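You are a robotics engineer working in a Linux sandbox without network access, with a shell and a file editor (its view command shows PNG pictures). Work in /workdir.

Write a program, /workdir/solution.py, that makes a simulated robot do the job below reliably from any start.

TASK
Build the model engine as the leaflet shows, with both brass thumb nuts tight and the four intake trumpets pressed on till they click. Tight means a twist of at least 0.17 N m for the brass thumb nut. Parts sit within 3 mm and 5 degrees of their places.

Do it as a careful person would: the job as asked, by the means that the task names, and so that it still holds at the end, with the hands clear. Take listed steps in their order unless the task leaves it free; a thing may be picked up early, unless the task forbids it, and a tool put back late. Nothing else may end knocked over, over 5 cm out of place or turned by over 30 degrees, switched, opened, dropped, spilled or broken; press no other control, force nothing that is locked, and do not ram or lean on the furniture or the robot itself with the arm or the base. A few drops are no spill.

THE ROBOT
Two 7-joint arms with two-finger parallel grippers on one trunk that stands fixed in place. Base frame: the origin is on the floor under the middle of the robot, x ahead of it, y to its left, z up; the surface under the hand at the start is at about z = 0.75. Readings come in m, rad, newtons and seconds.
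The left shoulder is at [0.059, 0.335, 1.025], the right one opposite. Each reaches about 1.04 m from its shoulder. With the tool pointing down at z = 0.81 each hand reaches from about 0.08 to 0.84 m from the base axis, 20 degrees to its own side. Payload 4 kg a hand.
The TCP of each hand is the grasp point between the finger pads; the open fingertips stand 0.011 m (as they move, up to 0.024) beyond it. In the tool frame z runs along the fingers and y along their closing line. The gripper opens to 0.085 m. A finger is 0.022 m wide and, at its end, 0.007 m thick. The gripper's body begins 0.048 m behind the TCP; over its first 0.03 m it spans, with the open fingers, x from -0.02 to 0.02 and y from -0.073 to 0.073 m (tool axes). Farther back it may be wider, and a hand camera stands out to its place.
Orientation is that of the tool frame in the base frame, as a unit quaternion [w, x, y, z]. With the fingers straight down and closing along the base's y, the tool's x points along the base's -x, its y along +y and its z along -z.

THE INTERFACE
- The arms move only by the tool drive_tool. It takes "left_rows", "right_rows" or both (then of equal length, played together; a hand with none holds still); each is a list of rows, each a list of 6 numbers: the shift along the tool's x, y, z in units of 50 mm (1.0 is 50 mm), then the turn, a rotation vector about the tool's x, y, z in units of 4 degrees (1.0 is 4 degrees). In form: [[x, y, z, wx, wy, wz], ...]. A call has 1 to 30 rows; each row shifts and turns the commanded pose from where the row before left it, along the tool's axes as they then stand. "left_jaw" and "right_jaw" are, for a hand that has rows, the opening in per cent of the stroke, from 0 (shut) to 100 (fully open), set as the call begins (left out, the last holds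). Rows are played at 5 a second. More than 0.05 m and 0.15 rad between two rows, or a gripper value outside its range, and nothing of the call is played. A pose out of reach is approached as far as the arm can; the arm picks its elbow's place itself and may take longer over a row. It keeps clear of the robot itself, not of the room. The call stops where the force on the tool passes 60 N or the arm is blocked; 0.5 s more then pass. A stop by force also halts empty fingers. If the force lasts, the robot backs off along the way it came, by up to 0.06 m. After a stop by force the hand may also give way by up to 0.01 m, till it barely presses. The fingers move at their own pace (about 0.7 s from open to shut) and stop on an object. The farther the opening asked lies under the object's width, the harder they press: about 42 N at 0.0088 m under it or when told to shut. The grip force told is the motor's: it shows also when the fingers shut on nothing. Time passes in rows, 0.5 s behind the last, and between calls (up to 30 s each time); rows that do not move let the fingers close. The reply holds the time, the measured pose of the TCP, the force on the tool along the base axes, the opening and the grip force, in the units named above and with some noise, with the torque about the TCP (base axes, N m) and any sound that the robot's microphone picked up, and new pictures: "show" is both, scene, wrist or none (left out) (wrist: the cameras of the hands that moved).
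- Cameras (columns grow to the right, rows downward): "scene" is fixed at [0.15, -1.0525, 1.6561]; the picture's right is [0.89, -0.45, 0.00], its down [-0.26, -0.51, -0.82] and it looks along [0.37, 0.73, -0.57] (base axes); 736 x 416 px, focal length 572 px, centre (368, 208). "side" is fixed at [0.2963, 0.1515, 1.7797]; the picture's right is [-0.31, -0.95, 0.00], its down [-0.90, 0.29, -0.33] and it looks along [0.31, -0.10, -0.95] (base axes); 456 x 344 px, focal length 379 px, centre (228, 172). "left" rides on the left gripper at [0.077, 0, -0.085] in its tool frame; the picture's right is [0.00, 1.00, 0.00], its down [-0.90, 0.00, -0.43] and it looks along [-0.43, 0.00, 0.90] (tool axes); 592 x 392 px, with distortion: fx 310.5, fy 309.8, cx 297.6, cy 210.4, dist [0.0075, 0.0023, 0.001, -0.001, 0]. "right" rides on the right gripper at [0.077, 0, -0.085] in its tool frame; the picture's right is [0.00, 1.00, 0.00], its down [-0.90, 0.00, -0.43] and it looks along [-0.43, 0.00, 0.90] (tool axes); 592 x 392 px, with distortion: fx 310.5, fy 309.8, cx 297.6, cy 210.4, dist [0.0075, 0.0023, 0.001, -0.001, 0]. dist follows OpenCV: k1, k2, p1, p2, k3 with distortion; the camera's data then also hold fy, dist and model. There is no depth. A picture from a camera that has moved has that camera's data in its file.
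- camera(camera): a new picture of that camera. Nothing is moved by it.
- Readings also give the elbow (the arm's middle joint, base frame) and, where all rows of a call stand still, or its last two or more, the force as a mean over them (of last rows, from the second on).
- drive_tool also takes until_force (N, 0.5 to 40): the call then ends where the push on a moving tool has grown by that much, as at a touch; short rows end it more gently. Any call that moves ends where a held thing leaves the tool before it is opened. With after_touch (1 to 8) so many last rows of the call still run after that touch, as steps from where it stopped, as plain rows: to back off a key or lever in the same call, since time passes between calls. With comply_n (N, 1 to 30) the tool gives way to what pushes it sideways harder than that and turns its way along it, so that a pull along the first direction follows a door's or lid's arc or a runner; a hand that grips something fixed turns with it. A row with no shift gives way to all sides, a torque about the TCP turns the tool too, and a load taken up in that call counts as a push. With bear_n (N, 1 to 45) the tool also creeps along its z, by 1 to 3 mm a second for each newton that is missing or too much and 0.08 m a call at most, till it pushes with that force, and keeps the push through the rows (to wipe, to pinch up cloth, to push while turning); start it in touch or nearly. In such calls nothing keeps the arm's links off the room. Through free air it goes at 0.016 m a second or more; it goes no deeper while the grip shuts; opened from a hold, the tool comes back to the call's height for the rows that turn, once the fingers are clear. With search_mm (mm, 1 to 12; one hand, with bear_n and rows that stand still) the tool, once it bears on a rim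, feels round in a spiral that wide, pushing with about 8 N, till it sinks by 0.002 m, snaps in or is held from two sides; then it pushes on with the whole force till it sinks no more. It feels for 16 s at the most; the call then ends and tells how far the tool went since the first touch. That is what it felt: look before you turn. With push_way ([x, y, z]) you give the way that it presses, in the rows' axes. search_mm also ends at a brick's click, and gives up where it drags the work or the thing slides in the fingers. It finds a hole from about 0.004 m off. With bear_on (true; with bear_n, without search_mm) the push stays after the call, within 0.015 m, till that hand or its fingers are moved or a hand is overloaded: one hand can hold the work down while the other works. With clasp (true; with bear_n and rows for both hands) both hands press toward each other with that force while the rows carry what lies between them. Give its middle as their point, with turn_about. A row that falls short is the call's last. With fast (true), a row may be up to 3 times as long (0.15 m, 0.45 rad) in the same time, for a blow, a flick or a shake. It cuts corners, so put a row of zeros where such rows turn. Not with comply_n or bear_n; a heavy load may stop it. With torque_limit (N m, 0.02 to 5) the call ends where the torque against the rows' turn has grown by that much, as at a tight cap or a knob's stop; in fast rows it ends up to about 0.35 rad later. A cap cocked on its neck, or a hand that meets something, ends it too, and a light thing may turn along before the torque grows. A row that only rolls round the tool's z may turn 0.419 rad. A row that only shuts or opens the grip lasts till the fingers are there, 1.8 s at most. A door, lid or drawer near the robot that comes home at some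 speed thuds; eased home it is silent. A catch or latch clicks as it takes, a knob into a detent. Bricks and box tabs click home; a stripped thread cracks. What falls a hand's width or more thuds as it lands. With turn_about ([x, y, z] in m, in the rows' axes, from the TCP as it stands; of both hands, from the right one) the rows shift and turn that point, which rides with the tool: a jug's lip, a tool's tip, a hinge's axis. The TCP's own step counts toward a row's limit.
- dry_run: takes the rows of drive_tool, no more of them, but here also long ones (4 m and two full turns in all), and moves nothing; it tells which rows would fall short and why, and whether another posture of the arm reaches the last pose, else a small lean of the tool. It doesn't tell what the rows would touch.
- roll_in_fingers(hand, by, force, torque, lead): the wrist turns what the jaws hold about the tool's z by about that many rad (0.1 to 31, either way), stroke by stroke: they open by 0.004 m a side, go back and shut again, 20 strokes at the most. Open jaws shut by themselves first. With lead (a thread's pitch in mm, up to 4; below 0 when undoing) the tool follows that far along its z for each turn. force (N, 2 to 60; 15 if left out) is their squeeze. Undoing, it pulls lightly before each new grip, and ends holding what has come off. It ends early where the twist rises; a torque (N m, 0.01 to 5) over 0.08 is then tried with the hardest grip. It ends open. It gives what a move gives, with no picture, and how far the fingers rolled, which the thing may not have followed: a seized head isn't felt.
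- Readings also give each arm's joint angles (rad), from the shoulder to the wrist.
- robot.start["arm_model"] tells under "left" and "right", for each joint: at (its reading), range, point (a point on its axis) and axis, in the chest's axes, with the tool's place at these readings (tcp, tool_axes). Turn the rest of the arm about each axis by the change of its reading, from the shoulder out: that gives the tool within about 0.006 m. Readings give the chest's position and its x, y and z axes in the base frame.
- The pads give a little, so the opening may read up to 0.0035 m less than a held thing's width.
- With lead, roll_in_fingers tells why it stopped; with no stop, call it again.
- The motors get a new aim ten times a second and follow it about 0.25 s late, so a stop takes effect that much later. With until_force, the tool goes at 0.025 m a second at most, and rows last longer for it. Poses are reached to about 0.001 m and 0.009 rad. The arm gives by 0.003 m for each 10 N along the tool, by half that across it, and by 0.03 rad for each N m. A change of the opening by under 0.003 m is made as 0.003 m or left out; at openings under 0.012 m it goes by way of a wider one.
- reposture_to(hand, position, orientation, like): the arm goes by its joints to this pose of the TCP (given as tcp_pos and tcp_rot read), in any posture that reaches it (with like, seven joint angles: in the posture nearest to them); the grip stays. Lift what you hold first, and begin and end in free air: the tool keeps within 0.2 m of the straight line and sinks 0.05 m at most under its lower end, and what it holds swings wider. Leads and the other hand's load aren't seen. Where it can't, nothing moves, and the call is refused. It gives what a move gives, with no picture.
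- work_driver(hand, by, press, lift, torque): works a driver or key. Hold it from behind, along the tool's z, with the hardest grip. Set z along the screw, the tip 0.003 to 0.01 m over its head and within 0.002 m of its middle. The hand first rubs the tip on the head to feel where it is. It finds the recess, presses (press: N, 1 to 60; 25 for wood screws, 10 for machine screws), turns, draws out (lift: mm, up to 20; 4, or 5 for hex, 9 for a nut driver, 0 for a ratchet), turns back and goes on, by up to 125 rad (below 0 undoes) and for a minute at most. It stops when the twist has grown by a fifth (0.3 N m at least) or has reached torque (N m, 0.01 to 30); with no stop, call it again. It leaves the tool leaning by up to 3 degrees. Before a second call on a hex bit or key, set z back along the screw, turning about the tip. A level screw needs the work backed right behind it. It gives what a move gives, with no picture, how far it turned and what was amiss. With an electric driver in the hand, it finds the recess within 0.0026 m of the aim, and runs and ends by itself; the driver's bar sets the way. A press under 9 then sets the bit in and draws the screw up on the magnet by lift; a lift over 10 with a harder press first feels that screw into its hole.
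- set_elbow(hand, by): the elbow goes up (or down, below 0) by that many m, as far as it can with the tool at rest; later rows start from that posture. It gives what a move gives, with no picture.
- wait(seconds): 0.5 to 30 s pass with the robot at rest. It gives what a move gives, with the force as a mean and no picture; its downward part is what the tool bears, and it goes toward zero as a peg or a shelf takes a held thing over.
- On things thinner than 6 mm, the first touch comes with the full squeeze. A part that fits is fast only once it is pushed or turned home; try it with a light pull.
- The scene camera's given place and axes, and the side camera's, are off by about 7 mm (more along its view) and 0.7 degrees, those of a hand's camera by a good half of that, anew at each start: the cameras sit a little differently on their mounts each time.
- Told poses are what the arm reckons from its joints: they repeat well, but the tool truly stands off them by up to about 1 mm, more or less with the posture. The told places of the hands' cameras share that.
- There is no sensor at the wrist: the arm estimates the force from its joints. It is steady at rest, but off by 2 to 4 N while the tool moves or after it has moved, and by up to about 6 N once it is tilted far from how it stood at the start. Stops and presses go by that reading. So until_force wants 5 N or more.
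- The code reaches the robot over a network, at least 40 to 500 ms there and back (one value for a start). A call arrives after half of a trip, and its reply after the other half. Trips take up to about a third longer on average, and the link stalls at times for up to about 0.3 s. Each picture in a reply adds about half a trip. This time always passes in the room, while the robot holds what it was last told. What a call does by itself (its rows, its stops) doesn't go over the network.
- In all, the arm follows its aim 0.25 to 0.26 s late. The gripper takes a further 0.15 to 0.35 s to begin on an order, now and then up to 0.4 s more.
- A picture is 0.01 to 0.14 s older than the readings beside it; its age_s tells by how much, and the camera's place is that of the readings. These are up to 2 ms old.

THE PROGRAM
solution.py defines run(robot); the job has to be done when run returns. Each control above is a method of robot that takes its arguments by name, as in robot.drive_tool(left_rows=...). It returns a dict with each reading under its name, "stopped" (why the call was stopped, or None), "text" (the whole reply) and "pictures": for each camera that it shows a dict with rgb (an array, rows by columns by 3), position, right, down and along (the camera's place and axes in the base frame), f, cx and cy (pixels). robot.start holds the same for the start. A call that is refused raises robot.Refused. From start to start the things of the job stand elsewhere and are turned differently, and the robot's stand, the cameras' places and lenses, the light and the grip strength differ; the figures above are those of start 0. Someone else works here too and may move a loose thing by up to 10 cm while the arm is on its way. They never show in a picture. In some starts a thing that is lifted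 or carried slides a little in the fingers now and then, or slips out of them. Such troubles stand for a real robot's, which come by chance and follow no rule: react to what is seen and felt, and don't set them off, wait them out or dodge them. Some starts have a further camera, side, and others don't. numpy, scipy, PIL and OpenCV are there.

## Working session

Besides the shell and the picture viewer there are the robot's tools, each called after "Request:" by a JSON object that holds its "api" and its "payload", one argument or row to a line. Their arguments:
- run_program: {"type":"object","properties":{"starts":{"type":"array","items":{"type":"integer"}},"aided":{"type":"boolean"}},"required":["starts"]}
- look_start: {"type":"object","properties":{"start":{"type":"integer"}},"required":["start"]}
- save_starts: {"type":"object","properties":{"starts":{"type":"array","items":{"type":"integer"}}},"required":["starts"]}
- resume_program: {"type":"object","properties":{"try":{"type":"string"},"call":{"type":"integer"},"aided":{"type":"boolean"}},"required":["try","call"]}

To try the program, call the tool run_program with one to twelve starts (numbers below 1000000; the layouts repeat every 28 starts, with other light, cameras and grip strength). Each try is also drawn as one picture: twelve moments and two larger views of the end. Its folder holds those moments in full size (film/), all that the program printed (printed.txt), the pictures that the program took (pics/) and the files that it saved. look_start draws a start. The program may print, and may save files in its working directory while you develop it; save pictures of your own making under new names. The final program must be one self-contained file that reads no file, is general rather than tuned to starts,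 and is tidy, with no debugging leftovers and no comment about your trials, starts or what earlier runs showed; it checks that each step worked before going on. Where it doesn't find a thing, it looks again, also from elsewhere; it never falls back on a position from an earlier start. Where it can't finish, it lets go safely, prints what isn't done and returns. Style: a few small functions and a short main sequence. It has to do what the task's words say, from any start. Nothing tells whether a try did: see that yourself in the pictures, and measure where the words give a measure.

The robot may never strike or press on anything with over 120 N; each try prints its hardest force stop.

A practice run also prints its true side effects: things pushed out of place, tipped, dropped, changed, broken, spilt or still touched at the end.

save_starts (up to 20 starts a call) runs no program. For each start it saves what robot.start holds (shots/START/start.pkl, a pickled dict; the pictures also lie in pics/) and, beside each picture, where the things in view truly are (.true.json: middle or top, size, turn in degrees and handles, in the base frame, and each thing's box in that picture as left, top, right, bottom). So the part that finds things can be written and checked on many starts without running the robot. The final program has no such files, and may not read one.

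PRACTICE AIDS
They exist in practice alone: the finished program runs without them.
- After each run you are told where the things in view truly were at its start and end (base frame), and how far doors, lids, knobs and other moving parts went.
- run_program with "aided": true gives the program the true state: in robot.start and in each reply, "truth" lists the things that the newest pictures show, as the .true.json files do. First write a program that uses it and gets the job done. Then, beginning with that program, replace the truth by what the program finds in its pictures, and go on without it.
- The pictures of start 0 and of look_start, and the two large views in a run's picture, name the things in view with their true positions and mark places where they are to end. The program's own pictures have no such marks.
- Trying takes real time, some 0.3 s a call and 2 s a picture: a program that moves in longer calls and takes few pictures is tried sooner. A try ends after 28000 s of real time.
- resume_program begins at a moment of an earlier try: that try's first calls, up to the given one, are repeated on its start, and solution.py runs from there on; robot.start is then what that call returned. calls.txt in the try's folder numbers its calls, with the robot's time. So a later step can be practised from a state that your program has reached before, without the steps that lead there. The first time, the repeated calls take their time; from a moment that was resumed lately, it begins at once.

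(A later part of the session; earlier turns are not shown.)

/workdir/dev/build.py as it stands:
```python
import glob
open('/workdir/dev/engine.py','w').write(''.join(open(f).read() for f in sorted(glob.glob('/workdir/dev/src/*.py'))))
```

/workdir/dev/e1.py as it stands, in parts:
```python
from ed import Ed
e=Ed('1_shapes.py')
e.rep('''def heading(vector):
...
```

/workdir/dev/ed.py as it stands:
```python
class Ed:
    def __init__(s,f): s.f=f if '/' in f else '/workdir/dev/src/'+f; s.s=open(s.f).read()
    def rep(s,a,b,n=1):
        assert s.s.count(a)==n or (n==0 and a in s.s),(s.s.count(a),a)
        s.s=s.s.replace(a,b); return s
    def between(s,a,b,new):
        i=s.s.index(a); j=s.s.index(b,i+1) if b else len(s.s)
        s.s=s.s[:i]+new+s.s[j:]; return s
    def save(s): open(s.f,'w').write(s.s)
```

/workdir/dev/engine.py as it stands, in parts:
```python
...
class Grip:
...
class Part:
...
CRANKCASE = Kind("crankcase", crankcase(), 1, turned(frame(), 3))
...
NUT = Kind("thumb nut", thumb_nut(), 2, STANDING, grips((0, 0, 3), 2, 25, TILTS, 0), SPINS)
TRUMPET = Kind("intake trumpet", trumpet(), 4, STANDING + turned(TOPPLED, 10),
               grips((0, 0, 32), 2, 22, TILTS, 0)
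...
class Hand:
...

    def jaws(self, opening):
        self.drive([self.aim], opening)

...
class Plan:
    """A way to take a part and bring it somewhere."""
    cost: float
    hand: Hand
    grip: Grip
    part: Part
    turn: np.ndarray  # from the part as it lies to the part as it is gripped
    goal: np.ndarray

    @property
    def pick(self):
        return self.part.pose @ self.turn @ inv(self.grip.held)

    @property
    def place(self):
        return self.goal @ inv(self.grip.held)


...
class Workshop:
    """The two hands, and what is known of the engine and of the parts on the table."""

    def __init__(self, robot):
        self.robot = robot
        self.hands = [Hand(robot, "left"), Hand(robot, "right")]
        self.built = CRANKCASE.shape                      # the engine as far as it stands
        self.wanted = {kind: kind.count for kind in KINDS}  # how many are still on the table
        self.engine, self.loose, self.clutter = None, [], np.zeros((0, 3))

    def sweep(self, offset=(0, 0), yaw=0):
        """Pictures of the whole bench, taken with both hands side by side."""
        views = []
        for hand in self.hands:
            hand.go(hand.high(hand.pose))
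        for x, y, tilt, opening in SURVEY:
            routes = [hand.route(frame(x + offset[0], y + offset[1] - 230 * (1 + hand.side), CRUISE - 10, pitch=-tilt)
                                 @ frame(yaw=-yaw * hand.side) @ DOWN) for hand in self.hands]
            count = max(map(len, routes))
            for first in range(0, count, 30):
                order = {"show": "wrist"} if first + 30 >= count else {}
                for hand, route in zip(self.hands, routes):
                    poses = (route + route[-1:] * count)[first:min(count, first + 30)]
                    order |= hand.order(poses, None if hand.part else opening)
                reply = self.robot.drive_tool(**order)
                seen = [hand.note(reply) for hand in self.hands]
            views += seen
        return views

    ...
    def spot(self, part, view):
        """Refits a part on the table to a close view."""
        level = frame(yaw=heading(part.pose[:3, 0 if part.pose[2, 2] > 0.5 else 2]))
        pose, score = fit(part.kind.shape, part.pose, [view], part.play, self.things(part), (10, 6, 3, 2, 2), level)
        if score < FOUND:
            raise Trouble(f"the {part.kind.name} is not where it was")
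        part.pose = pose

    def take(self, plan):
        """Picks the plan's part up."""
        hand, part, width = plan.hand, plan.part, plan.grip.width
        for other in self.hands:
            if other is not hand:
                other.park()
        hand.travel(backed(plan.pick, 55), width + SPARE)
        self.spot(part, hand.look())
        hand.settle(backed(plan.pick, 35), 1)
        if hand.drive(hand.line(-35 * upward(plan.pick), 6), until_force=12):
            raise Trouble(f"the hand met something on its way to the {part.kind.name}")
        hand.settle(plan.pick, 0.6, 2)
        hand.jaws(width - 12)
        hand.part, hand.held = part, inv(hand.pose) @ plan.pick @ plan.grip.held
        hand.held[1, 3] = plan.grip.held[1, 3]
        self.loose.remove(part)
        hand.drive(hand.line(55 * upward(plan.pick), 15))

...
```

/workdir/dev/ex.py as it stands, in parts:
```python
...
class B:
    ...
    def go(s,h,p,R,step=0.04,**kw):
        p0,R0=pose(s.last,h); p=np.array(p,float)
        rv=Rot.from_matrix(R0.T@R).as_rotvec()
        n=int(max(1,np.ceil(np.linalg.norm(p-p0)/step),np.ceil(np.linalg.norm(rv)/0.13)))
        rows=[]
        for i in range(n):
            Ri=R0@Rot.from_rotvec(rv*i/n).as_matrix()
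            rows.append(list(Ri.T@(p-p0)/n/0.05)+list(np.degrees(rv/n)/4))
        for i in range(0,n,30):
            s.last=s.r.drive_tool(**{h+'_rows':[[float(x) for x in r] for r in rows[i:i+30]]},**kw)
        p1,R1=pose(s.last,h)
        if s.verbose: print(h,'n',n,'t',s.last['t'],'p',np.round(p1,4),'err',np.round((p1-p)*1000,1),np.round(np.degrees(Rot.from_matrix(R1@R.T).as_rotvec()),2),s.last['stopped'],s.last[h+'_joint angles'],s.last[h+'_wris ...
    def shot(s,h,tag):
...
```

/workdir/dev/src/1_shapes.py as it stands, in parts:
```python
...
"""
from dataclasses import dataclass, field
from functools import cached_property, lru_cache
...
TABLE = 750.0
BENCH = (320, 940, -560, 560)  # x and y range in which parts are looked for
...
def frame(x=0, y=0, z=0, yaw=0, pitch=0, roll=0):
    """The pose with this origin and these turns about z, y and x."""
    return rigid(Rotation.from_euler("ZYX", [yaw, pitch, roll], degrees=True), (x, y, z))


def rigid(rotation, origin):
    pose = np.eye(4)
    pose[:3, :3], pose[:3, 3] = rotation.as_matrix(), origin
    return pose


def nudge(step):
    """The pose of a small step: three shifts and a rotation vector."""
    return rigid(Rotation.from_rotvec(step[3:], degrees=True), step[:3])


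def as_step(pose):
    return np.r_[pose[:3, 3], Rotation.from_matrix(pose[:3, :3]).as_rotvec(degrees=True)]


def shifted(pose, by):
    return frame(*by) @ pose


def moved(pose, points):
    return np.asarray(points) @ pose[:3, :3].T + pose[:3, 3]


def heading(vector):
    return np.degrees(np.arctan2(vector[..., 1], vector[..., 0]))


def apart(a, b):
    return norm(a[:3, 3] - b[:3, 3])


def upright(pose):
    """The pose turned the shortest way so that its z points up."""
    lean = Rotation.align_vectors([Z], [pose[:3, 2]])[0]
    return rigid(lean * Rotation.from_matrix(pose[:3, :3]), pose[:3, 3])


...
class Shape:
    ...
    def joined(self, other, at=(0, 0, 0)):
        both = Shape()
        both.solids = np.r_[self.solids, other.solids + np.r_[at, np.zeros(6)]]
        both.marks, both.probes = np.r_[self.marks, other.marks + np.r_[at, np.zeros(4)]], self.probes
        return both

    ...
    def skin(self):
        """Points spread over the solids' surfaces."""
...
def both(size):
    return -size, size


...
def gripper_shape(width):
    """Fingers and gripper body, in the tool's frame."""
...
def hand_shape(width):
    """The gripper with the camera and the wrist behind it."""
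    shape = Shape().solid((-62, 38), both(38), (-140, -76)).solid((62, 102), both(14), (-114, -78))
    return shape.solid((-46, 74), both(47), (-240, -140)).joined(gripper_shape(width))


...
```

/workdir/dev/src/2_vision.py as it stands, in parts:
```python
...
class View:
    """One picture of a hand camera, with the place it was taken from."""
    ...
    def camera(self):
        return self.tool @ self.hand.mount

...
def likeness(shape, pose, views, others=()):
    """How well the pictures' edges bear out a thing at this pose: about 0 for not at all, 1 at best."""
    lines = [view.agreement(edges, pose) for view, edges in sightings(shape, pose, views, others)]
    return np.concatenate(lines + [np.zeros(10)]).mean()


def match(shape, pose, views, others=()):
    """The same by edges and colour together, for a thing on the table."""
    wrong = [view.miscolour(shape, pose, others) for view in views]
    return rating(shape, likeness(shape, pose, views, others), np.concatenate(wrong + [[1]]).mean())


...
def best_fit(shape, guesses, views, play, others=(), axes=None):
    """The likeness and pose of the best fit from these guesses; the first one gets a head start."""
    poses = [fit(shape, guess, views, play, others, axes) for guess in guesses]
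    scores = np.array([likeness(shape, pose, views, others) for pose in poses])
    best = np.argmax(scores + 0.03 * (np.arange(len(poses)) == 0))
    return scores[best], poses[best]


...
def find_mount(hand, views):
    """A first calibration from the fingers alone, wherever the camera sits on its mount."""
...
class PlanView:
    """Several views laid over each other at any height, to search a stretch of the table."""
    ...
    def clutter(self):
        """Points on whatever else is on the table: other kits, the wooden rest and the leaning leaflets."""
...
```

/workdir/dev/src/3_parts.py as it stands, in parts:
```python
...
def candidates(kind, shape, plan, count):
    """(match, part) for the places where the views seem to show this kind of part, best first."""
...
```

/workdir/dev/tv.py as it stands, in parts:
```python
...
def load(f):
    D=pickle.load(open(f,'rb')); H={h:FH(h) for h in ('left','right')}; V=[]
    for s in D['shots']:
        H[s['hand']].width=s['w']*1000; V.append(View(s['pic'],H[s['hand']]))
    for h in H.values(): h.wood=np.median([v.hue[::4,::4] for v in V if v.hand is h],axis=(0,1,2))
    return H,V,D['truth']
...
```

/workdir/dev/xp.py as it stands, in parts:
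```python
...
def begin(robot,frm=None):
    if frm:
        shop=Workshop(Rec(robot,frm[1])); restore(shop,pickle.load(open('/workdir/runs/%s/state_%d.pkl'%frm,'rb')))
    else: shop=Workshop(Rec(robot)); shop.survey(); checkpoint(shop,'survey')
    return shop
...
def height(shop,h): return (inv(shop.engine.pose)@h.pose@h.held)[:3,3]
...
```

```bash
cd /workdir/dev; cat > src/4_hands.py <<'EOF'


# ---------------------------------------------------------------- moving

CRUISE = TABLE + 230  # the TCP's height on the way, clear of the studs with any part in hand
WRIST = 309           # from the TCP back to the wrist's middle
ROLL = (-330, 3)      # how far the wrist's last joint can roll the tool


class Trouble(Exception):
    """A step did not go as it should."""


def upward(tool):
    """The way nearest to straight up in which the fingers slide off what they straddle."""
    way = Z - tool[:3, 1] * tool[2, 1]
    return way / norm(way)


def backed(tool, by):
    return shifted(tool, by * upward(tool))


class Hand:
    """One arm with its gripper and camera."""

    def __init__(self, robot, name):
        self.robot, self.name, self.side = robot, name, 1 if name == "right" else -1
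        self.shoulder = np.array([59, -330 * self.side, 1025])
        self.rest = frame(330, -450 * self.side, 1030, -60 * self.side) @ DOWN
        self.mount, self.wood = MOUNT, np.zeros(3)
        self.skew = np.eye(4)         # the camera's reckoning of the tool against the arm's
        self.part = self.grip = None  # what it holds, and how
        self.note(robot.start)
        self.aim = self.pose

    def note(self, reply):
        """Takes in a reply's readings, and its picture if there is one."""
        read = {key[len(self.name) + 1:]: value for key, value in reply.items() if key.startswith(self.name)}
        told = rigid(Rotation.from_quat(np.roll(read["tcp_rot"], -1)), 1000 * np.array(read["tcp_pos"]))
        self.width, self.roll = 1000 * read["gripper_width"], np.degrees(read["joint angles"][6]) - 160
        picture = (reply.get("pictures") or {}).get(self.name)
        if picture:
            self.view = View(picture, self)
            self.skew = inv(told) @ self.view.tool
        self.pose, self.reply = told @ self.skew, reply

    def bearing(self, poses):
        return heading(poses[..., :3, 3] - self.shoulder)

    def roll_at(self, poses, near=np.mean(ROLL)):
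        """The tool's roll at these poses, counted as the wrist's last joint does."""
        x, z = poses[..., :3, 0], poses[..., :3, 2]
        roll = self.side * (heading(-x - z * x[..., 2:] / (1.0001 - z[..., 2:])) - self.bearing(poses))
        return (roll - near + 180) % 360 + near - 180

    def strain(self, poses):
        """How hard these poses are for the arm: near 0 if easy, infinite if out of its range."""
        z = poses[..., :3, 2]
        out, roll = poses[..., :3, 3] - WRIST * z - self.shoulder, self.roll_at(poses)
        far = norm(out, axis=-1)
        inward = np.maximum(0, -(z * out)[..., :2].sum(-1) / norm(out[..., :2], axis=-1))
        cramped = np.maximum(0, far - 660) + np.maximum(0, 200 - out[..., 0])
        in_range = (280 < far) & (far < 728) & (ROLL[0] < roll) & (roll < ROLL[1]) & (z[..., 2] < -0.45)
        return np.where(in_range, cramped / 15 + far / 400 + 4 * inward + 2 * (1 + z[..., 2]), np.inf)

    def route(self, *stops, pace=(48, 8)):
        """Poses at most a pace apart (mm, degrees) from the present aim through the stops."""
        def posture(pose, roll):
            lean = Rotation.align_vectors([pose[:3, 2]], [-Z])[0].as_rotvec(degrees=True)
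            return np.r_[pose[:3, 3], lean[:2], self.bearing(pose) + self.side * roll]

        poses, a = [], posture(self.aim, self.roll_at(self.aim, self.roll))
        for b in [posture(stop, self.roll_at(stop)) for stop in stops]:
            count = int(max(norm((b - a)[:3]) / pace[0], norm((b - a)[3:]) / pace[1])) + 1
            for x, y, z, *lean, yaw in np.linspace(a, b, count + 1)[1:]:
                poses.append(nudge([x, y, z, *lean, 0]) @ frame(yaw=yaw) @ DOWN)
            a = b
        return poses

    def line(self, by, pace=40):
        """Poses that shift the aim straight by so much."""
        count = int(norm(by) / pace) + 1
        return [shifted(self.aim, np.multiply(by, (k + 1) / count)) for k in range(count)]

    def high(self, pose):
        """The pose lifted to cruising height, and drawn in as far as reach and leaflets ask."""
        pose = shifted(pose, (min(0, 730 - pose[0, 3]), 0, max(0, CRUISE - pose[2, 3])))
        out = moved(pose, -WRIST * Z) - self.shoulder
        spare = min(1, np.sqrt(max(710 ** 2 - out[2] ** 2, 0)) / norm(out[:2]))
        return shifted(pose, (spare - 1) * out * (1, 1, 0))

    def rows(self, poses):
        steps = [as_step(inv(a) @ b) for a, b in zip([self.aim, *poses], poses)]
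        return {self.name + "_rows": (np.array(steps) / [50, 50, 50, 4, 4, 4]).tolist()}

    def can_follow(self, *stops):
        poses = self.route(*stops, pace=(500, 60))
        return len(poses) <= 30 and "fall short" not in self.robot.dry_run(**self.rows(poses))["text"]

    def order(self, poses, opening=None):
        """The arguments of a drive through the poses."""
        order, self.aim = self.rows(poses), poses[-1]
        if opening is not None:
            order[self.name + "_jaw"] = float(np.clip(opening / 0.853, 0, 100))
        return order

    def drive(self, poses, opening=None, look=False, **options):
        """Plays the poses, with a picture at the end if asked; returns why that was stopped, if it was."""
        poses = poses + poses[-1:] * look
        for first in range(0, len(poses), 30):
            show = "wrist" if look and first + 30 >= len(poses) else "none"
            self.note(self.robot.drive_tool(**self.order(poses[first:first + 30], opening), show=show, **options))
            if self.reply["stopped"]:
                self.aim = self.pose
                return self.reply["stopped"]

    def go(self, *stops, **options):
        """Moves through free air."""
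        stopped = self.drive(self.route(*stops), **options)
        if stopped or apart(self.aim, self.pose) > 8:
            self.aim = self.pose
            raise Trouble(f"the {self.name} hand did not get where it was sent")

    def travel(self, pose, **options):
        self.go(self.high(self.pose), self.high(pose), pose, **options)

    def park(self):
        if apart(self.pose, self.rest) > 20:
            self.travel(self.rest)

    def settle(self, pose, within=0.5):
        """Corrects small misses, which the joints' friction leaves, until the tool is at the pose."""
        for _ in range(4):
            miss = as_step(inv(self.pose) @ pose)
            if norm(np.r_[pose[:3, :3] @ miss[:3] * (1, 1, 0.5), miss[3:] * 1.2]) < within:
                break
            count = int(max(norm(miss[:3]) / 40, norm(miss[3:]) / 7)) + 1
            self.drive([self.aim @ nudge(miss * (k + 1) / count) for k in range(count)])

    def lower(self, height, force=12, way=Z):
        """Goes down to this height of the TCP or till it meets that force; returns how far above it ends."""
        self.drive(self.line(way * (height - self.pose[2, 3]) / way[2], 8), until_force=force)
        return self.pose[2, 3] - height

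    def rise(self, by, **options):
        self.drive(self.line(by * upward(self.aim), 20), **options)

    def jaws(self, opening):
        self.drive([self.aim], opening)

    def check_hold(self):
        """Raises Trouble if the fingers have closed on less than the part."""
        if self.part and self.width < self.grip.width - 5:
            name, self.part = self.part.kind.name, None
            raise Trouble(f"the {name} slipped out of the fingers")
EOF
cat > src/5_plan.py <<'EOF'


# ---------------------------------------------------------------- planning

SPARE = 13    # how much wider than a part the fingers open to take it
REGRIP = 15   # the cost of putting a part down to take it anew


@dataclass(eq=False)
class Plan:
    """A way to take a part and bring it somewhere."""
    cost: float
    hand: Hand
    grip: Grip
    part: Part
    turn: np.ndarray  # from the part as it lies to the part as it is gripped
    goal: np.ndarray
    lie: Lie = None   # how it is put down, if the goal is not its seat

    @property
    def pick(self):
        return self.part.pose @ self.turn @ inv(self.grip.held)

    @property
    def place(self):
        return self.goal @ inv(self.grip.held)


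def crowding(hand, tool, shape, cloud):
    """A cost for how near the hand comes to the cloud's points on its way down to this pose."""
    above, gap = backed(tool, 60), 99
    between = shifted(above, (hand.high(above) - above)[:3, 3] / 2)
    for pose in (tool, backed(tool, 20), above, between):
        points = moved(inv(pose), cloud)
        gap = shape.gap(points[(abs(points - (20, 0, -100)) < (100, 95, 145)).all(1)]).min(initial=gap)
    return min(max(12 - gap, 0) ** 2 / 25, 20) + 20 * (gap < 1)


def effort(hand, tools, width, cloud, extra=0):
    """The cost of coming down to the easiest of these poses, and which one that is."""
    shape, best = hand_shape(round(width)), (np.inf, 0)
    room = tools[:, 2, :3] @ shape.skin.T + tools[:, 2, 3:] - np.where(shape.skin[:, 2] > -40, 0.5, 10)
    costs = hand.strain(tools) + 0.3 * np.minimum(hand.strain(shifted(tools, 60 * Z)), 50) + extra
    costs[room.min(1) < TABLE] = np.inf
    for index in np.argsort(costs)[:12]:
        if costs[index] < best[0] - 0.3:
            near = cloud[norm(cloud[:, :2] - tools[index, :2, 3], axis=1) < 240]
            best = min(best, (costs[index] + crowding(hand, tools[index], shape, near), index))
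    return best


def short_of_seat(step, grip, seat):
    """How far above its seat a part is let go, so that the fingertips stay clear of the engine."""
    tips = moved(seat @ inv(grip.held), gripper_shape(round(grip.width)).skin)
    return max(0, step.level + 1.2 - tips[:, 2].min())


def ways_to_take(hands, part, cloud):
    """(cost, hand, grip, turn) for each hand and grip in which the part can be taken."""
    kind = part.kind
    turns = np.array(kind.twins + [twin @ rock for twin in kind.twins for rock in kind.rocks])
    extra = 4 * (np.arange(len(turns)) >= len(kind.twins))
    for hand, grip in product(hands, kind.grips):
        cost, index = effort(hand, part.pose @ turns @ inv(grip.held), grip.width + SPARE, cloud, extra)
        if cost < np.inf:
            yield cost, hand, grip, turns[index]


def clear_places(kind, lie, cloud):
    """For several yaws, the best free place within both hands' reach to put a part down so."""
    spots = np.array([(x, y) for x in range(360, 561, 20) for y in range(-260, 261, 20) if x + abs(y) / 2 < 600])
    tree, places = KDTree(cloud[:, :2]), []
    for yaw in (180, 135, 225, 90, 270)[:len(lie.yaws)]:
        pose = frame(z=TABLE, yaw=yaw) @ lie.pose
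        room = tree.query(spots[:, None] + moved(pose, kind.shape.skin[::5])[:, :2])[0].min(1)
        best = np.argmax(np.minimum(room, 75) - 0.1 * norm(spots - (470, 0), axis=1))
        places += [shifted(pose, (*spots[best], 0))] * int(room[best] > 15)
    return places


def transfers(takes, goals, put, lie=None, extra=0):
    """Plans that join each way of taking a part with the easiest of the goals."""
    put = lru_cache(put)
    plans = [Plan(cost + put(hand, grip)[0] + extra, hand, grip, part, turn, goals[put(hand, grip)[1]], lie)
             for part, cost, hand, grip, turn in takes]
    return [plan for plan in plans if plan.cost < np.inf]
EOF
cat > src/6_shop.py <<'EOF'


# ---------------------------------------------------------------- the bench

SURVEY = ((430, 360, 0, 85), (430, 100, 0, 17), (560, 100, 0, 85),  # the left hand's x, y, tilt and opening
          (680, 100, 12, 47), (680, 360, 12, 85), (560, 360, 0, 17))
FOUND = 0.22  # the least match at which a part counts as seen


class Bench:
    """The two hands, and what is known of the engine and of the parts on the table."""

    def __init__(self, robot):
        self.robot = robot
        self.hands = [Hand(robot, "left"), Hand(robot, "right")]
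        self.todo = list(STEPS)
        self.built = CRANKCASE.shape  # the engine as far as it stands
        self.engine, self.loose, self.clutter = None, [], np.zeros((0, 3))

    def sweep(self, offset=(0, 0), yaw=0):
        """Pictures of the whole bench, taken with both hands side by side."""
        views = []
        for x, y, tilt, opening in SURVEY:
            routes = [hand.route(frame(x + offset[0], y + offset[1] - 230 * (1 + hand.side), CRUISE - 5, pitch=-tilt)
                                 @ frame(yaw=-yaw * hand.side) @ DOWN) for hand in self.hands]
            count = max(map(len, routes)) + 1
            for first in range(0, count, 30):
                order = {"show": "wrist"} if first + 30 >= count else {}
                for hand, route in zip(self.hands, routes):
                    poses = (route + route[-1:] * count)[first:min(count, first + 30)]
                    order |= hand.order(poses, None if hand.part else opening)
                reply = self.robot.drive_tool(**order)
                for hand in self.hands:
                    hand.note(reply)
            for hand in self.hands:
                if hand.part:
                    hand.view.blockers.append((hand.part.kind.shape, hand.view.tool @ hand.grip.held))
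                views.append(hand.view)
        return views

    def calibrate(self, views):
        own = [[view for view in views if view.hand is hand] for hand in self.hands]
        for hand, its in zip(self.hands, own):
            hand.wood = np.median([view.hue[::4, ::4] for view in its], axis=(0, 1, 2))
            find_mount(hand, its)
        case = candidates(CRANKCASE, self.built, PlanView(views, BENCH), 1)[0][1]
        for hand, its in zip(self.hands, own):
            calibrate(hand, its, self.built, fit(self.built, case.pose, its))

    def locate(self, views):
        """Finds the engine and the loose parts in the views."""
        wanted = Counter([CRANKCASE] + [step.kind for step in self.todo])
        wanted -= Counter(hand.part.kind for hand in self.hands if hand.part)
        found, shapes = [], []
        for kind in KINDS:
            if kind in (CRANKCASE, HEAD, CRANKSHAFT, CAMSHAFT):
                plan = PlanView(views, BENCH, list(shapes))
            shape = self.built if kind is CRANKCASE else kind.shape
            for score, part in candidates(kind, shape, plan, wanted[kind]) if wanted[kind] else []:
                points = moved(part.pose, shape.skin)
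                overlap = max((np.mean(other.gap(moved(inv(pose), points)) < 1) for other, pose in shapes), default=0)
                if wanted[kind] and score > FOUND and overlap < 0.2:
                    found.append(part)
                    shapes.append((shape, part.pose))
                    wanted[kind] -= 1
        self.engine = next((part for part in found if part.kind is CRANKCASE), None)
        self.loose = [part for part in found if part.kind is not CRANKCASE]
        self.clutter = PlanView(views, BENCH, shapes).clutter()

    def survey(self):
        """Looks over the bench, and again from elsewhere while the next step lacks something."""
        views = []
        for offset, yaw in (((0, 0), 0), ((-70, 110), 30), ((-70, -110), 30)):
            views += self.sweep(offset, yaw)
            if self.hands[0].mount is MOUNT:
                self.calibrate(views)
            self.locate(views)
            if self.engine and self.parts(self.todo[0].kind):
                break

    def parts(self, kind):
        """The part in hand, or else the loose ones of this kind."""
        return [hand.part for hand in self.hands if hand.part] or [part for part in self.loose if part.kind is kind]

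    def things(self, but=()):
        return [(self.built, self.engine.pose)] + [(part.kind.shape, part.pose) for part in self.loose if part not in but]

    def cloud(self, but=()):
        return np.vstack([self.clutter] + [moved(pose, shape.skin) for shape, pose in self.things(but)])

    def takes(self, kind):
        """(part, cost, hand, grip, turn) for the ways to have a part of this kind in hand."""
        held = [(hand.part, 0, hand, hand.grip, None) for hand in self.hands if hand.part]
        return held or [(part, *way) for part in self.parts(kind)
                        for way in ways_to_take(self.hands, part, self.cloud([part]))]

    def seatings(self, step, takes):
        """Plans that bring a part straight to the step's seat."""
        seats, cloud = frame(*step.seat) @ step.kind.twins, self.cloud(self.parts(step.kind))

        def put(hand, grip):
            tools = self.engine.pose @ shifted(seats, short_of_seat(step, grip, seats[0]) * Z) @ inv(grip.held)
            return effort(hand, tools, grip.width + 6, cloud) if grip.final else (np.inf, 0)

        return transfers(takes, self.engine.pose @ seats, put)

    def stagings(self, kind, takes):
        """Plans that put a part down where, and as, it is handier to take."""
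        plans, cloud = [], self.cloud()
        for rank, lie in enumerate(kind.lies[:2 if kind is TRUMPET else 1]):
            goals = np.array([place @ twin for place in clear_places(kind, lie, cloud) for twin in kind.twins])
            if len(goals):
                plans += transfers(takes, goals, lambda hand, grip: effort(
                    hand, goals @ inv(grip.held), grip.width + SPARE, cloud), lie, REGRIP * (rank + 1))
        return plans

    def choose(self, step):
        """The cheapest plan for the step that the arm can follow; the other hand is parked for it."""
        takes = self.takes(step.kind)
        plans = self.seatings(step, takes)
        if not plans or min(plan.cost for plan in plans) > REGRIP + 8:
            least = min((plan.cost for plan in self.seatings(step, [
                (None, 0, *way, None) for way in product(self.hands, step.kind.grips)])), default=0)
            plans += [replace(plan, cost=plan.cost + least) for plan in self.stagings(step.kind, takes)]
        for plan in sorted(plans, key=lambda plan: plan.cost)[:25]:
            hand = plan.hand
            self.hands[hand is self.hands[0]].park()
            fetch = [] if hand.part else [hand.high(plan.pick), plan.pick, hand.high(plan.pick)]
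            if hand.can_follow(hand.high(hand.pose), *fetch, hand.high(plan.place), plan.place):
                return plan
        raise Trouble(f"no {step.kind.name} is in sight and within reach")

    def spot(self, part, view):
        """Refits a part on the table to a close view, and returns how much that changed its pose."""
        shape, before, others = part.kind.shape, part.pose, self.things([part])
        level = before @ inv(part.lie.pose)
        guesses = [level @ flip @ part.lie.pose for flip in FLIPS[:1 + (part.kind is TRUMPET)]]
        pose = best_fit(shape, guesses, [view], part.lie.play, others, level)[1]
        if match(shape, pose, [view], others) < FOUND:
            raise Trouble(f"the {part.kind.name} is not where it was")
        part.pose = shifted(pose, max(0, TABLE - moved(pose, shape.skin)[:, 2].min()) * Z)
        return norm(as_step(inv(before) @ part.pose))

    def check(self, views):
        """Refits the part in hand and the engine to a hand's close views."""
        view = views[-1]
        hand = view.hand
        hand.check_hold()
        if hand.part:
            shape, held = hand.part.kind.shape, hand.grip.held
            guesses = [view.tool @ shifted(held, by * view.tool[2, :3]) for by in (0, -5, -10)]
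            score, pose = best_fit(shape, guesses, [view], (3, 0.5, 2, 1, 2, 0.5), (), view.tool)
            hand.grip = replace(hand.grip, held=inv(view.tool) @ pose)
            view.blockers.append((shape, pose))
        pose = fit(self.built, self.engine.pose, views, (5, 5, 0.7, 0.1, 0.1, 2))
        if likeness(self.built, pose, views) < 0.15:
            raise Trouble("the engine is not where it was")
        self.engine.pose = pose
EOF
cat > src/7_work.py <<'EOF'


# ---------------------------------------------------------------- the work

NUDGES = ((0, 0), (0, 0), (1, 0), (-1, 0), (0, 1), (0, -1))  # tried in turn where a part does not go in
THREAD = 6.4   # how far above its seat a nut comes to rest on its thread
TIGHT = 0.3    # N m


def take(bench, plan):
    """Picks the plan's part up; returns False if it turned out to need another plan."""
    hand, part, width = plan.hand, plan.part, plan.grip.width
    hand.travel(backed(plan.pick, 55), opening=width + SPARE, look=True)
    if bench.spot(part, hand.view) > 8:
        return False
    hand.settle(backed(plan.pick, 35), 1.5)
    if hand.lower(plan.pick[2, 3], way=upward(plan.pick)) > 2.5:
        raise Trouble(f"the hand met something on its way to the {part.kind.name}")
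    hand.settle(plan.pick, 1)
    held = inv(hand.pose) @ plan.pick @ plan.grip.held
    held[1, 3] = plan.grip.held[1, 3]
    hand.jaws(width - 12)
    if abs(hand.width - width) > 4:
        hand.jaws(max(hand.width, width) + SPARE)
        raise Trouble(f"the fingers did not find the {part.kind.name}")
    hand.part, hand.grip = part, replace(plan.grip, held=held)
    bench.loose.remove(part)
    hand.rise(55)
    hand.check_hold()
    return True


def let_go(hand, spare):
    """Opens the fingers, lifts the hand off and takes a picture of what it leaves."""
    hand.jaws(hand.width + spare)
    hand.part = None
    hand.rise(60, look=True)


def set_down(bench, plan):
    """Puts the part in hand down on the table, by feel."""
    hand, part = plan.hand, plan.hand.part
    hand.travel(shifted(plan.goal, 35 * Z) @ inv(hand.grip.held), look=True)
    bench.check_held(hand.view)
    tool = plan.goal @ inv(hand.grip.held)
    hand.settle(shifted(tool, 25 * Z), 1.5)
    if hand.lower(tool[2, 3] - 2, 6) > 6:
        raise Trouble(f"the {part.kind.name} met something as it was put down")
    hand.check_hold()
    part.lie, part.pose = plan.lie, plan.goal
    bench.loose.append(part)
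    let_go(hand, SPARE)


def line_up(bench, hand, step, seat):
    """Brings the part in hand just over its seat, looking at it and at the engine on the way."""
    clear = OVER_STUDS + 6 - step.kind.shape.skin[:, 2].min()
    hover = bench.tool_at(hand, seat, clear)
    hand.travel(min((hover @ frame(y=y) for y in both(step.aside)), key=hand.strain), look=True)
    views = [hand.view]
    bench.check(views)
    hand.settle(bench.tool_at(hand, seat, clear), 1)
    if hand.lower(bench.tool_at(hand, seat, step.entry)[2, 3]) > 2.5:
        raise Trouble(f"the {step.kind.name} met something on its way down")
    return views


def feed(bench, hand, step, seat, views):
    """Lowers the part into its seat, or as near to it as the fingers can go."""
    drop = short_of_seat(step, hand.grip, seat)
    goal = seat[2, 3] + drop + {NUT: THREAD, TRUMPET: 6}.get(step.kind, 0)
    beyond = 0 if drop else 3
    for offset in NUDGES:
        hand.drive([hand.aim], look=True)
        views.append(hand.view)
        bench.check(views[::len(views) - 1])
        hand.settle(shifted(bench.tool_at(hand, seat, step.entry), (*offset, 0)))
        left = np.inf
        for _ in range(3):
            before, left = left, hand.lower(bench.tool_at(hand, seat, goal - beyond)[2, 3], 15) - beyond
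            hand.check_hold()
            if left < 2.2:
                return
            if left > before - 1:
                break
        hand.drive(hand.line((step.entry - goal - left) * Z, 10))
    raise Trouble(f"the {step.kind.name} does not go into its seat")


def tighten(bench, hand, seat):
    """Runs a nut down its thread with long, light strokes, then tightens it."""
    width = hand.width
    hand.jaws(width + 8)
    axis = bench.engine.pose @ seat
    tool = upright(hand.pose @ inv(DOWN)) @ DOWN
    hand.settle(shifted(tool, (axis - tool)[:3, 3] * (1, 1, 0)), 0.4)
    for _ in range(8):
        hand.twirl(-1)
        hand.jaws(width - 3)
        hand.drive(hand.line(-Z))
        stopped = hand.twirl(1, torque_limit=0.15)
        hand.jaws(width + 8)
        if stopped:
            break
    hand.twirl(0)
    for _ in range(3):
        hand.note(bench.robot.roll_in_fingers(hand=hand.name, by=20, lead=1.0, torque=TIGHT))
        hand.aim = hand.pose
        if "rose to the torque" in hand.reply["text"]:
            return
    raise Trouble("the thumb nut does not come tight")


def advance(bench, step):
    """Brings a part one move nearer to the step's seat."""
    plan = bench.choose(step)
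    hand, seat = plan.hand, inv(bench.engine.pose) @ plan.goal
    if not hand.part and not take(bench, plan):
        return
    if plan.lie:
        return set_down(bench, plan)
    feed(bench, hand, step, seat, line_up(bench, hand, step, seat))
    if step.kind is NUT:
        tighten(bench, hand, seat)
    let_go(hand, 8)
    bench.confirm(step, seat, hand.view)
EOF
python - <<'EOF'
from ed import Ed
Ed('1_shapes.py').rep("from dataclasses import dataclass, field","from collections import Counter\nfrom dataclasses import dataclass, field, replace").save()
e=Ed('6_shop.py')
e.between("    def check(self, views):",None,'''    def tool_at(self, hand, seat, height):
        """The tool's pose with the part in hand over its seat, at this height."""
        return self.engine.pose @ shifted(seat, (height - seat[2, 3]) * Z) @ inv(hand.grip.held)

    def check_held(self, view):
        """Refits the part in hand, which may have slid in the fingers."""
        hand = view.hand
        hand.check_hold()
        guesses = [shifted(view.tool @ hand.grip.held, -by * Z) for by in (0, 5, 10)]
        score, pose = best_fit(hand.part.kind.shape, guesses, [view], (3, 0.5, 2, 1, 2, 0.5), (), view.tool)
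        hand.grip = replace(hand.grip, held=inv(view.tool) @ pose)
        view.blockers.append((hand.part.kind.shape, pose))

    def check_engine(self, views, others=()):
        pose = fit(self.built, self.engine.pose, views, (5, 5, 0.7, 0.1, 0.1, 2), others)
        if likeness(self.built, pose, views, others) < 0.15:
            raise Trouble("the engine is not where it was")
        self.engine.pose = pose

    def check(self, views):
        self.check_held(views[-1])
        self.check_engine(views)

    def confirm(self, step, seat, view):
        """Counts the step as done if the view shows its part in the seat."""
        shape = step.kind.shape
        self.check_engine([view], [(shape, self.engine.pose @ seat)])
        guesses = [self.engine.pose @ shifted(seat, up * Z) for up in (0, 5, 10)]
        score, pose = best_fit(shape, guesses, [view], (1, 1, 6, 1, 2, 1), self.things()[:1], self.engine.pose)
        self.built = self.built.joined(shape, seat[:3, 3])
        self.todo.remove(step)
        return score, as_step(inv(self.engine.pose @ seat) @ pose)
''').save()
e=Ed('4_hands.py')
e.rep('''    def jaws(self, opening):''','''    def twirl(self, end, **options):
        """Rolls the tool about its own axis to one end of its range (-1 or 1) or to the middle (0)."""
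        by = np.mean(ROLL) - end * self.side * (np.ptp(ROLL) / 2 - 8) - self.roll
        count = int(abs(by) / 23.5) + 1
        return self.drive([self.aim @ frame(yaw=-self.side * by * (k + 1) / count) for k in range(count)], **options)

    def jaws(self, opening):''').save()
EOF
python - <<'EOF'
import sys; sys.path.insert(0,'/workdir/dev')
from rec import *
import numpy as np
from scipy.spatial.transform import Rotation as R
for d in ('008_start0','009_start0','010_start0'):
  C=read('/workdir/runs/'+d)
  for side in ('left','right'):
    L=[c for c in C if side+"_joint angles" in c[3] and side+" joints allow a turn about the tool's z of" in c[3]]
    for c in L[::max(1,len(L)//3)]:
        r=c[3]; x=R.from_quat(np.roll(r[side+'_tcp_rot'],-1)).as_matrix()[:,0]; p=np.array(r[side+'_tcp_pos']); s=1 if side=='right' else -1
        print(side,'j7 %.0f'%np.degrees(r[side+'_joint angles'][6]),'allow',np.degrees(r[side+" joints allow a turn about the tool's z of"]).round(),'yaw-bearing %.0f'%np.degrees(np.arctan2(-x[1],-x[0])-np.arctan2(p[1]+.33*s,p[0]-.059)))
print([ (k,[j['range'] for j in v['joints']] if 'joints' in v else v) for k,v in C[0][3].get('arm_model',{}).items()] or pickle.load(open('/workdir/shots/0/start.pkl','rb'))['arm_model'])
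EOF
```

```text
left j7 145 allow [  60. -360.] yaw-bearing 17
left j7 128 allow [  90. -360.] yaw-bearing 31
left j7 141 allow [  40. -350.] yaw-bearing 20
left j7 163 allow [  40. -360.] yaw-bearing -3
right j7 143 allow [350. -60.] yaw-bearing -15
right j7 -99 allow [ 100. -320.] yaw-bearing 72
right j7 61 allow [ 270. -130.] yaw-bearing -109
right j7 61 allow [ 270. -130.] yaw-bearing -109
right j7 62 allow [ 270. -130.] yaw-bearing -108
right j7 -103 allow [ 110. -340.] yaw-bearing 64
right j7 44 allow [ 260. -170.] yaw-bearing -140
left j7 2 allow [ 180. -180.] yaw-bearing 176
left j7 -7 allow [ 190. -190.] yaw-bearing 178
left j7 -15 allow [ 200. -180.] yaw-bearing 187
left j7 7 allow [ 180. -210.] yaw-bearing 164
right j7 44 allow [ 260. -170.] yaw-bearing -140
right j7 -42 allow [ 150. -240.] yaw-bearing 136
right j7 78 allow [ 280. -130.] yaw-bearing -109
right j7 107 allow [330. -80.] yaw-bearing -58
[('left', {'at': [-0.20019, 0.51278, -0.78627, 1.43396, 0.36425, 1.34495, 2.53579], 'range': [[-3.05433, 3.05433], [-2.19911, 2.19911], [-3.05433, 3.05433], [0.03491, 2.53073], [-3.05433, 3.05433], [-2.04204, 2.04204], [-3.05433, 3.05433]], 'point': [[0.06, 0.33, -0.1284], [0.0589, 0.3353, 0.0], [0.1588, 0.362, 0.1833], [0.257, 0.3774, 0.3688], [0.4214, 0.257, 0.3243], [0.5063, 0.1983, 0.3005], [0.5061, 0.1982, 0.133]], 'axis': [[0.0, 0.0, -1.0], [-0.1988, 0.98, 0.0], [0.4808, 0.0975, 0.8714], [0.4639, 0.815, -0.3472], [0.8027, -0.5525, -0.2245], [0.567, 0.8237, 0.0], [-0.0005, 0.0003, -1.0]], 'slides': [False, False, False, False, False, False, False], 'tcp': [0.5061, 0.1983, -0.009], 'tool_axes': [[-1.0, -0.0029, 0.0005], [-0.0029, 1.0, 0.0003], [-0.0005, 0.0003, -1.0]]}), ('right', {'at': [-0.31259, 0.54158, -0.94091, 1.46468, 0.43982, 1.35839, 2.48919], 'range':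 [[-3.05433, 3.05433], [-2.19911, 2.19911], [-3.05433, 3.05433], [0.03491, 2.53073], [-3.05433, 3.05433], [-2.04204, 2.04204], [-3.05433, 3.05433]], 'point': [[0.06, -0.33, -0.1284], [0.0583, -0.3351, 0.0], [0.1596, -0.3745, 0.1803], [0.2598, -0.403, 0.3632], [0.4186, -0.2743, 0.3218], [0.5007, -0.2113, 0.2995], [0.5005, -0.2112, 0.132]], 'axis': [[0.0, 0.0, 1.0], [0.3075, 0.9515, 0.0], [-0.4906, 0.1585, -0.8569], [-0.4778, 0.7734, 0.4166], [-0.7766, -0.5935, 0.2112], [-0.6071, 0.7946, 0.0005], [0.0006, -0.0001, 1.0]], 'slides': [False, False, False, False, False, False, False], 'tcp': [0.5004, -0.2111, -0.01], 'tool_axes': [[-1.0, -0.0001, 0.0006], [-0.0001, 1.0, 0.0001], [-0.0006, 0.0001, -1.0]]})]
```

```bash
cd /workdir/dev; cat >> src/7_work.py <<'EOF'


def look_afresh(bench):
    """Lifts both hands clear and looks over the bench."""
    for hand in bench.hands:
        if hand.pose[2, 3] < CRUISE - 50:
            hand.rise(CRUISE - 40 - hand.pose[2, 3])
        hand.go(hand.high(hand.pose))
    bench.survey()


def complete(bench, step):
    """Works at a step till it is done, with a fresh look after each trouble; returns whether it is."""
    troubles = 0
    for _ in range(14):
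        try:
            if not bench.engine or not bench.parts(step.kind):
                look_afresh(bench)
            advance(bench, step)
        except (Trouble, bench.robot.Refused) as trouble:
            print(f"Trouble: {trouble}")
            bench.engine, troubles = None, troubles + 1
        if step not in bench.todo or troubles > 5:
            break
    return step not in bench.todo


def run(robot):
    bench = Bench(robot)
    for step in STEPS:
        if not complete(bench, step):
            break
    for hand in bench.hands:
        hand.park()
    print("Not done: " + ", ".join(step.kind.name for step in bench.todo) if bench.todo else "The engine is built.")
EOF
cat > rec.py <<'EOF'
"""dev recorder: wraps the robot, keeps every call and reply (pictures as png)"""
import pickle,cv2,numpy as np,time
def pack(r):
    r=dict(r); r['pictures']={k:{**p,'rgb':cv2.imencode('.png',p['rgb'],[cv2.IMWRITE_PNG_COMPRESSION,1])[1].tobytes()} for k,p in (r.get('pictures') or {}).items() if k in('left','right')}; return r
def unpack(r):
    r=dict(r); r['pictures']={k:{**p,'rgb':cv2.imdecode(np.frombuffer(p['rgb'],np.uint8),1)} for k,p in r['pictures'].items()}; return r
class Rec:
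    def __init__(s,robot,n=0):
        s.r=robot; s.start=robot.start; s.Refused=robot.Refused; s.n=n; s.f=open('calls.pkl','wb'); pickle.dump((n,'start',{},pack(robot.start)),s.f); s.last=robot.start; s.truth={}; s.hook=None
    def __getattr__(s,k):
        def call(**kw):
            r=getattr(s.r,k)(**kw); s.n+=1; pickle.dump((s.n,k,kw,pack(r)),s.f); s.f.flush()
            if k!='dry_run': s.last=r
            if r.get('truth'): s.truth=r['truth']
            if s.hook: s.hook(k,kw,r)
            return r
        return call
def read(d):
    out=[]
    with open(d+'/calls.pkl','rb') as f:
        while True:
            try: out.append(pickle.load(f))
            except (EOFError,pickle.UnpicklingError): return out
def state(b,E):
    P=lambda p:p and (p.kind.name,p.pose,p.kind.lies.index(p.lie))
    return dict(v=2,todo=[E.STEPS.index(s) for s in b.todo],engine=P(b.engine),loose=[P(p) for p in b.loose],clutter=b.clutter.astype(np.float32),
      hands=[dict(mount=h.mount,wood=h.wood,skew=h.skew,aim=h.aim,grip=h.grip and (h.grip.held,h.grip.width,h.grip.final),part=P(h.part)) for h in b.hands])
def restore(b,S,E):
    K={k.name:k for k in E.KINDS}
    def P(p):
        if not p: return None
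        k=K[p[0]]; return E.Part(k,k.lies[p[2]] if 'v' in S else k.lies[p[0]=='intake trumpet' and p[1][2,2]<.5],p[1])
    b.todo=[E.STEPS[i] for i in S.get('todo',range(9,15))]; b.built=E.CRANKCASE.shape
    for s in E.STEPS:
        if s not in b.todo: b.built=b.built.joined(s.kind.shape,s.seat)
    b.engine=P(S['engine']); b.loose=[P(p) for p in S['loose']]; b.clutter=S['clutter']
    for h,d in zip(b.hands,S['hands']):
        vars(h).update(d); h.part=P(d['part']); h.grip=d.get('grip') and E.Grip(*d['grip']); h.note({**b.robot.start,'pictures':{}})
EOF
cat > log.py <<'EOF'
"""dev logging around the program's functions; use: E=load(); watch(E); E.run(robot)"""
import sys,time,pickle,types,numpy as np,shutil
from rec import *
np.set_printoptions(precision=1,suppress=True,linewidth=220,floatmode='fixed')
def load(f='/workdir/dev/engine.py'):
    E=types.ModuleType('engine'); sys.modules['engine']=E; s=open(f).read(); open('engine_used.py','w').write(s); exec(compile(s,'engine_used.py','exec'),vars(E)); return E
def A(v): return '['+' '.join('%.1f'%x for x in np.ravel(v))+']'
def watch(E,robot,n=0):
    R=Rec(robot,n); G=types.SimpleNamespace(b=None,lik=[],mat=[],R=R)
    def say(*a): print('%4d %4.0f'%(R.n,R.last['t']),*a,flush=True)
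    def hook(k,kw,r):
        t=r['text']
        if k=='dry_run':
            if 'fall short' in t: say('   dry:',t[t.index('fall short')+11:][:110])
            return
        extra=[l for l in t.split('\n') if not l.startswith(('t:','left_','right_','chest','left joints','right joints','stopped in row','picture'))and l.strip()]
        if extra or (r['stopped'] and 'as much as was asked' not in r['stopped']): say('   TEXT:',str(r['stopped'])[:120],'|',' / '.join(extra)[:260])
    R.hook=hook
    def wrap(o,name,before=None,after=None):
        f=getattr(o,name)
        def g(*a,**k):
            t=time.process_time(); G.lik.clear(); s=before(*a,**k) if before else None
            try: r=f(*a,**k)
            except E.Trouble as e:
                say('   !!',name,e,A(100*np.array(G.lik[-4:])),A(100*np.array(G.mat[-1:]))); raise
            if after: after(s,r,time.process_time()-t,*a,**k)
            return r
        setattr(o,name,g)
    for nm,L in (('likeness',G.lik),('match',G.mat)):
        def mk(f,L):
            def g(*a,**k): r=f(*a,**k); L.append(r); del L[:-8]; return r
            return g
        setattr(E,nm,mk(getattr(E,nm),L))
    def cp(b,name=''):
        pickle.dump(state(b,E),open('state_%d.pkl'%R.n,'wb'))
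    G.cp=cp; G.say=say
    inv,st=np.linalg.inv,E.as_step
    pc=lambda L:'/'.join('%d'%(100*x) for x in L)
    wrap(E.Bench,'locate',after=lambda s,r,t,b,v:(say('LOCATE %.0fs'%t,'engine',b.engine and A(np.r_[b.engine.pose[:2,3],E.heading(b.engine.pose[:3,0])]),dict(E.Counter(p.kind.name[-5:] for p in b.loose))),cp(b)))
    def ch(s,p,t,b,step):
        tilt=lambda T:np.degrees(np.arccos(min(1,-T[2,2])))
        say('PLAN',step.kind.name,p.hand.name[0],'cost %.0f'%p.cost,'held' if p.hand.part else 'from %s tilt %.0f'%(A(p.part.pose[:3,3]-(0,0,750)),tilt(p.pick)),'-> '+('stage%d %s'%(p.part.kind.lies.index(p.lie),A(p.goal[:2,3])) if p.lie else 'seat'),'tilt %.0f'%tilt(p.place),'%.1fs'%t)
    wrap(E.Bench,'choose',before=lambda b,step:cp(b),after=ch)
    wrap(E.Bench,'spot',before=lambda b,p,v:p.pose,after=lambda s,r,t,b,p,v:say('  spot',pc(G.lik),'m',pc(G.mat[-1:]),A(st(inv(s)@p.pose))))
    wrap(E,'take',after=lambda s,r,t,b,p:r and say('  took w %.1f'%p.hand.width))
    wrap(E.Bench,'check_held',before=lambda b,v:v.hand.grip.held,after=lambda s,r,t,b,v:say('  held',pc(G.lik),A(np.r_[(v.hand.grip.held-s)[:3,3],st(v.hand.grip.held@inv(s))[3:]]),'w %.1f'%v.hand.width))
    wrap(E.Bench,'check_engine',before=lambda b,*a:b.engine.pose,after=lambda s,r,t,b,*a:say('  eng',pc(G.lik),A(st(inv(s)@b.engine.pose)[[0,1,2,5]])))
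    def low(s,r,t,h,*a,**k):
        b=G.b; w=A((inv(b.engine.pose)@h.pose@h.grip.held)[:3,3]) if h.part else ''
        if h.part or r>1.5: say('  lower left %.1f'%r,w,'F',A(h.reply[h.name+'_wrist_force']),'STOP' if h.reply['stopped'] else '')
    wrap(E.Hand,'lower',after=low)
    wrap(E.Bench,'confirm',after=lambda s,r,t,b,step,*a:(say('  SEATED' if step not in b.todo else '  NOT SEATED',step.kind.name,pc(G.lik[-3:]),r and A(r[1])),cp(b)))
    wrap(E,'feed',before=lambda b,*a:cp(b),after=lambda s,r,t,b,*a:cp(b))
    wrap(E.Hand,'twirl',after=lambda s,r,t,h,e,**k:e==1 and say('  twirl z %.1f'%(h.pose[2,3]-750),'w %.1f grip %.0f'%(h.width,h.reply[h.name+'_gripper_force']),A(100*np.array(h.reply[h.name+'_ft_torque'])),A(h.reply[h.name+'_wrist_force']),str(r)[:60]))
    init=E.Bench.__init__
    def ini(b,robot): init(b,robot); G.b=b
    E.Bench.__init__=ini
    return G
def resumed(E,robot,run,n):
    G=watch(E,robot,n); b=E.Bench(G.R); restore(b,pickle.load(open('/workdir/runs/%s/state_%d.pkl'%(run,n),'rb')),E); return G,b
EOF
python build.py; cat > t_off.py <<'EOF'
import sys,os; sys.path.insert(0,'/workdir/dev'); os.makedirs('/tmp/off',exist_ok=True); os.chdir('/tmp/off')
from log import *
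E=load()
class FR:
    Refused=KeyError
    def __init__(s,r): s.start=r
    def dry_run(s,**k): return {'text':'ok'}
run,n=sys.argv[1],int(sys.argv[2])
C={c[0]:c for c in read('/workdir/runs/'+run)}
G,b=resumed(E,FR(unpack(C[n][3])),run,n)
E.Hand.park=lambda h:None
print([(p.kind.name,A(p.pose[:3,3]),A(p.pose[:3,2])) for p in b.loose])
for s in b.todo:
    p=b.choose(s); 
    if p.lie:
        p.part.pose,p.part.lie=p.goal,p.lie; p=b.choose(s)
        if p.lie: p.part.pose,p.part.lie=p.goal,p.lie; p=b.choose(s)
    b.loose.remove(p.part); b.built=b.built.joined(s.kind.shape,s.seat)
EOF
python t_off.py 010_start0 322
```

```text
Traceback (most recent call last):
  File "/workdir/dev/t_off.py", line 10, in <module>
    G,b=resumed(E,FR(unpack(C[n][3])),run,n)
        ~~~~~~~^^^^^^^^^^^^^^^^^^^^^^^^^^^^^
  File "/workdir/dev/log.py", line 60, in resumed
    G=watch(E,robot,n); b=E.Bench(G.R); restore(b,pickle.load(open('/workdir/runs/%s/state_%d.pkl'%(run,n),'rb')),E); return G,b
                                        ~~~~~~~^^^^^^^^^^^^^^^^^^^^^^^^^^^^^^^^^^^^^^^^^^^^^^^^^^^^^^^^^^^^^^^^^^^^^
  File "/workdir/dev/rec.py", line 36, in restore
    b.engine=P(S['engine']); b.loose=[P(p) for p in S['loose']]; b.clutter=S['clutter']
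                                      ~^^^
  File "/workdir/dev/rec.py", line 32, in P
    k=K[p[0]]; return E.Part(k,k.lies[p[2]] if 'v' in S else k.lies[p[0]=='intake trumpet' and p[1][2,2]<.5],p[1])
                                                             ~~~~~~^^^^^^^^^^^^^^^^^^^^^^^^^^^^^^^^^^^^^^^^^
TypeError: list indices must be integers or slices, not numpy.bool
```

```bash
cd /workdir/dev; sed -i "s/k.lies\[p\[0\]=='intake trumpet' and p\[1\]\[2,2\]<.5\]/k.lies[int(p[0]=='intake trumpet' and p[1][2,2]<.5)]/" rec.py; OMP_NUM_THREADS=1 python t_off.py 010_start0 322
```

```text
[('intake trumpet', '[773.5 -316.1 758.9]', '[1.0 -0.1 0.0]'), ('intake trumpet', '[666.8 -266.5 758.9]', '[0.3 1.0 0.0]'), ('intake trumpet', '[704.4 -306.4 758.9]', '[1.0 0.2 0.0]'), ('intake trumpet', '[498.0 23.0 759.1]', '[-0.9 -0.5 0.0]'), ('thumb nut', '[448.8 -211.7 749.9]', '[0.0 0.0 1.0]'), ('thumb nut', '[725.1 -217.7 749.9]', '[-0.0 -0.0 1.0]')]
 323  463 PLAN thumb nut r cost 7 from [448.8 -211.7 -0.1] tilt 0 -> seat tilt 0 0.3s
 324  463 PLAN thumb nut r cost 9 from [725.1 -217.7 -0.1] tilt 0 -> seat tilt 0 0.2s
 325  463 PLAN intake trumpet r cost 21 from [498.0 23.0 9.1] tilt 45 -> stage0 [400.0 -60.0] tilt 43 0.4s
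 326  463 PLAN intake trumpet r cost 4 from [400.0 -60.0 0.0] tilt 0 -> seat tilt 0 0.2s
 327  463 PLAN intake trumpet r cost 36 from [704.4 -306.4 8.9] tilt 20 -> stage1 [460.0 -21.0] tilt 20 0.3s
 328  463 PLAN intake trumpet l cost 21 from [460.0 -21.0 9.2] tilt 45 -> stage0 [500.0 100.0] tilt 43 0.3s
 329  463 PLAN intake trumpet r cost 5 from [500.0 100.0 0.0] tilt 0 -> seat tilt 0 0.2s
 330  463 PLAN intake trumpet r cost 36 from [666.8 -266.5 8.9] tilt 10 -> stage1 [460.0 -21.0] tilt 10 0.3s
 331  463 PLAN intake trumpet l cost 21 from [460.0 -21.0 9.2] tilt 45 -> stage0 [500.0 100.0] tilt 43 0.3s
 332  463 PLAN intake trumpet r cost 5 from [500.0 100.0 0.0] tilt 0 -> seat tilt 0 0.2s
 333  463 PLAN intake trumpet r cost 37 from [773.5 -316.1 8.9] tilt 20 -> stage1 [460.0 -21.0] tilt 20 0.1s
 334  463 PLAN intake trumpet l cost 22 from [460.0 -21.0 9.2] tilt 45 -> stage0 [500.0 100.0] tilt 43 0.2s
 335  463 PLAN intake trumpet r cost 5 from [500.0 100.0 0.0] tilt 0 -> seat tilt 0 0.1s
```

```bash
cd /workdir; cat > solution.py <<'EOF'
import sys; sys.path.insert(0,'/workdir/dev')
from log import *
class Done(Exception): pass
def run(robot):
    E=load(); G,b=resumed(E,robot,'010_start0',322)
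    feed=E.feed
    def f(bench,hand,step,seat,views):
        feed(bench,hand,step,seat,views)
        if step.kind is E.TRUMPET: raise Done
    E.feed=f
    try:
        for s in list(b.todo):
            if not E.complete(b,s): break
    except Done: G.say('done')
EOF
```

```text
(no output)
```

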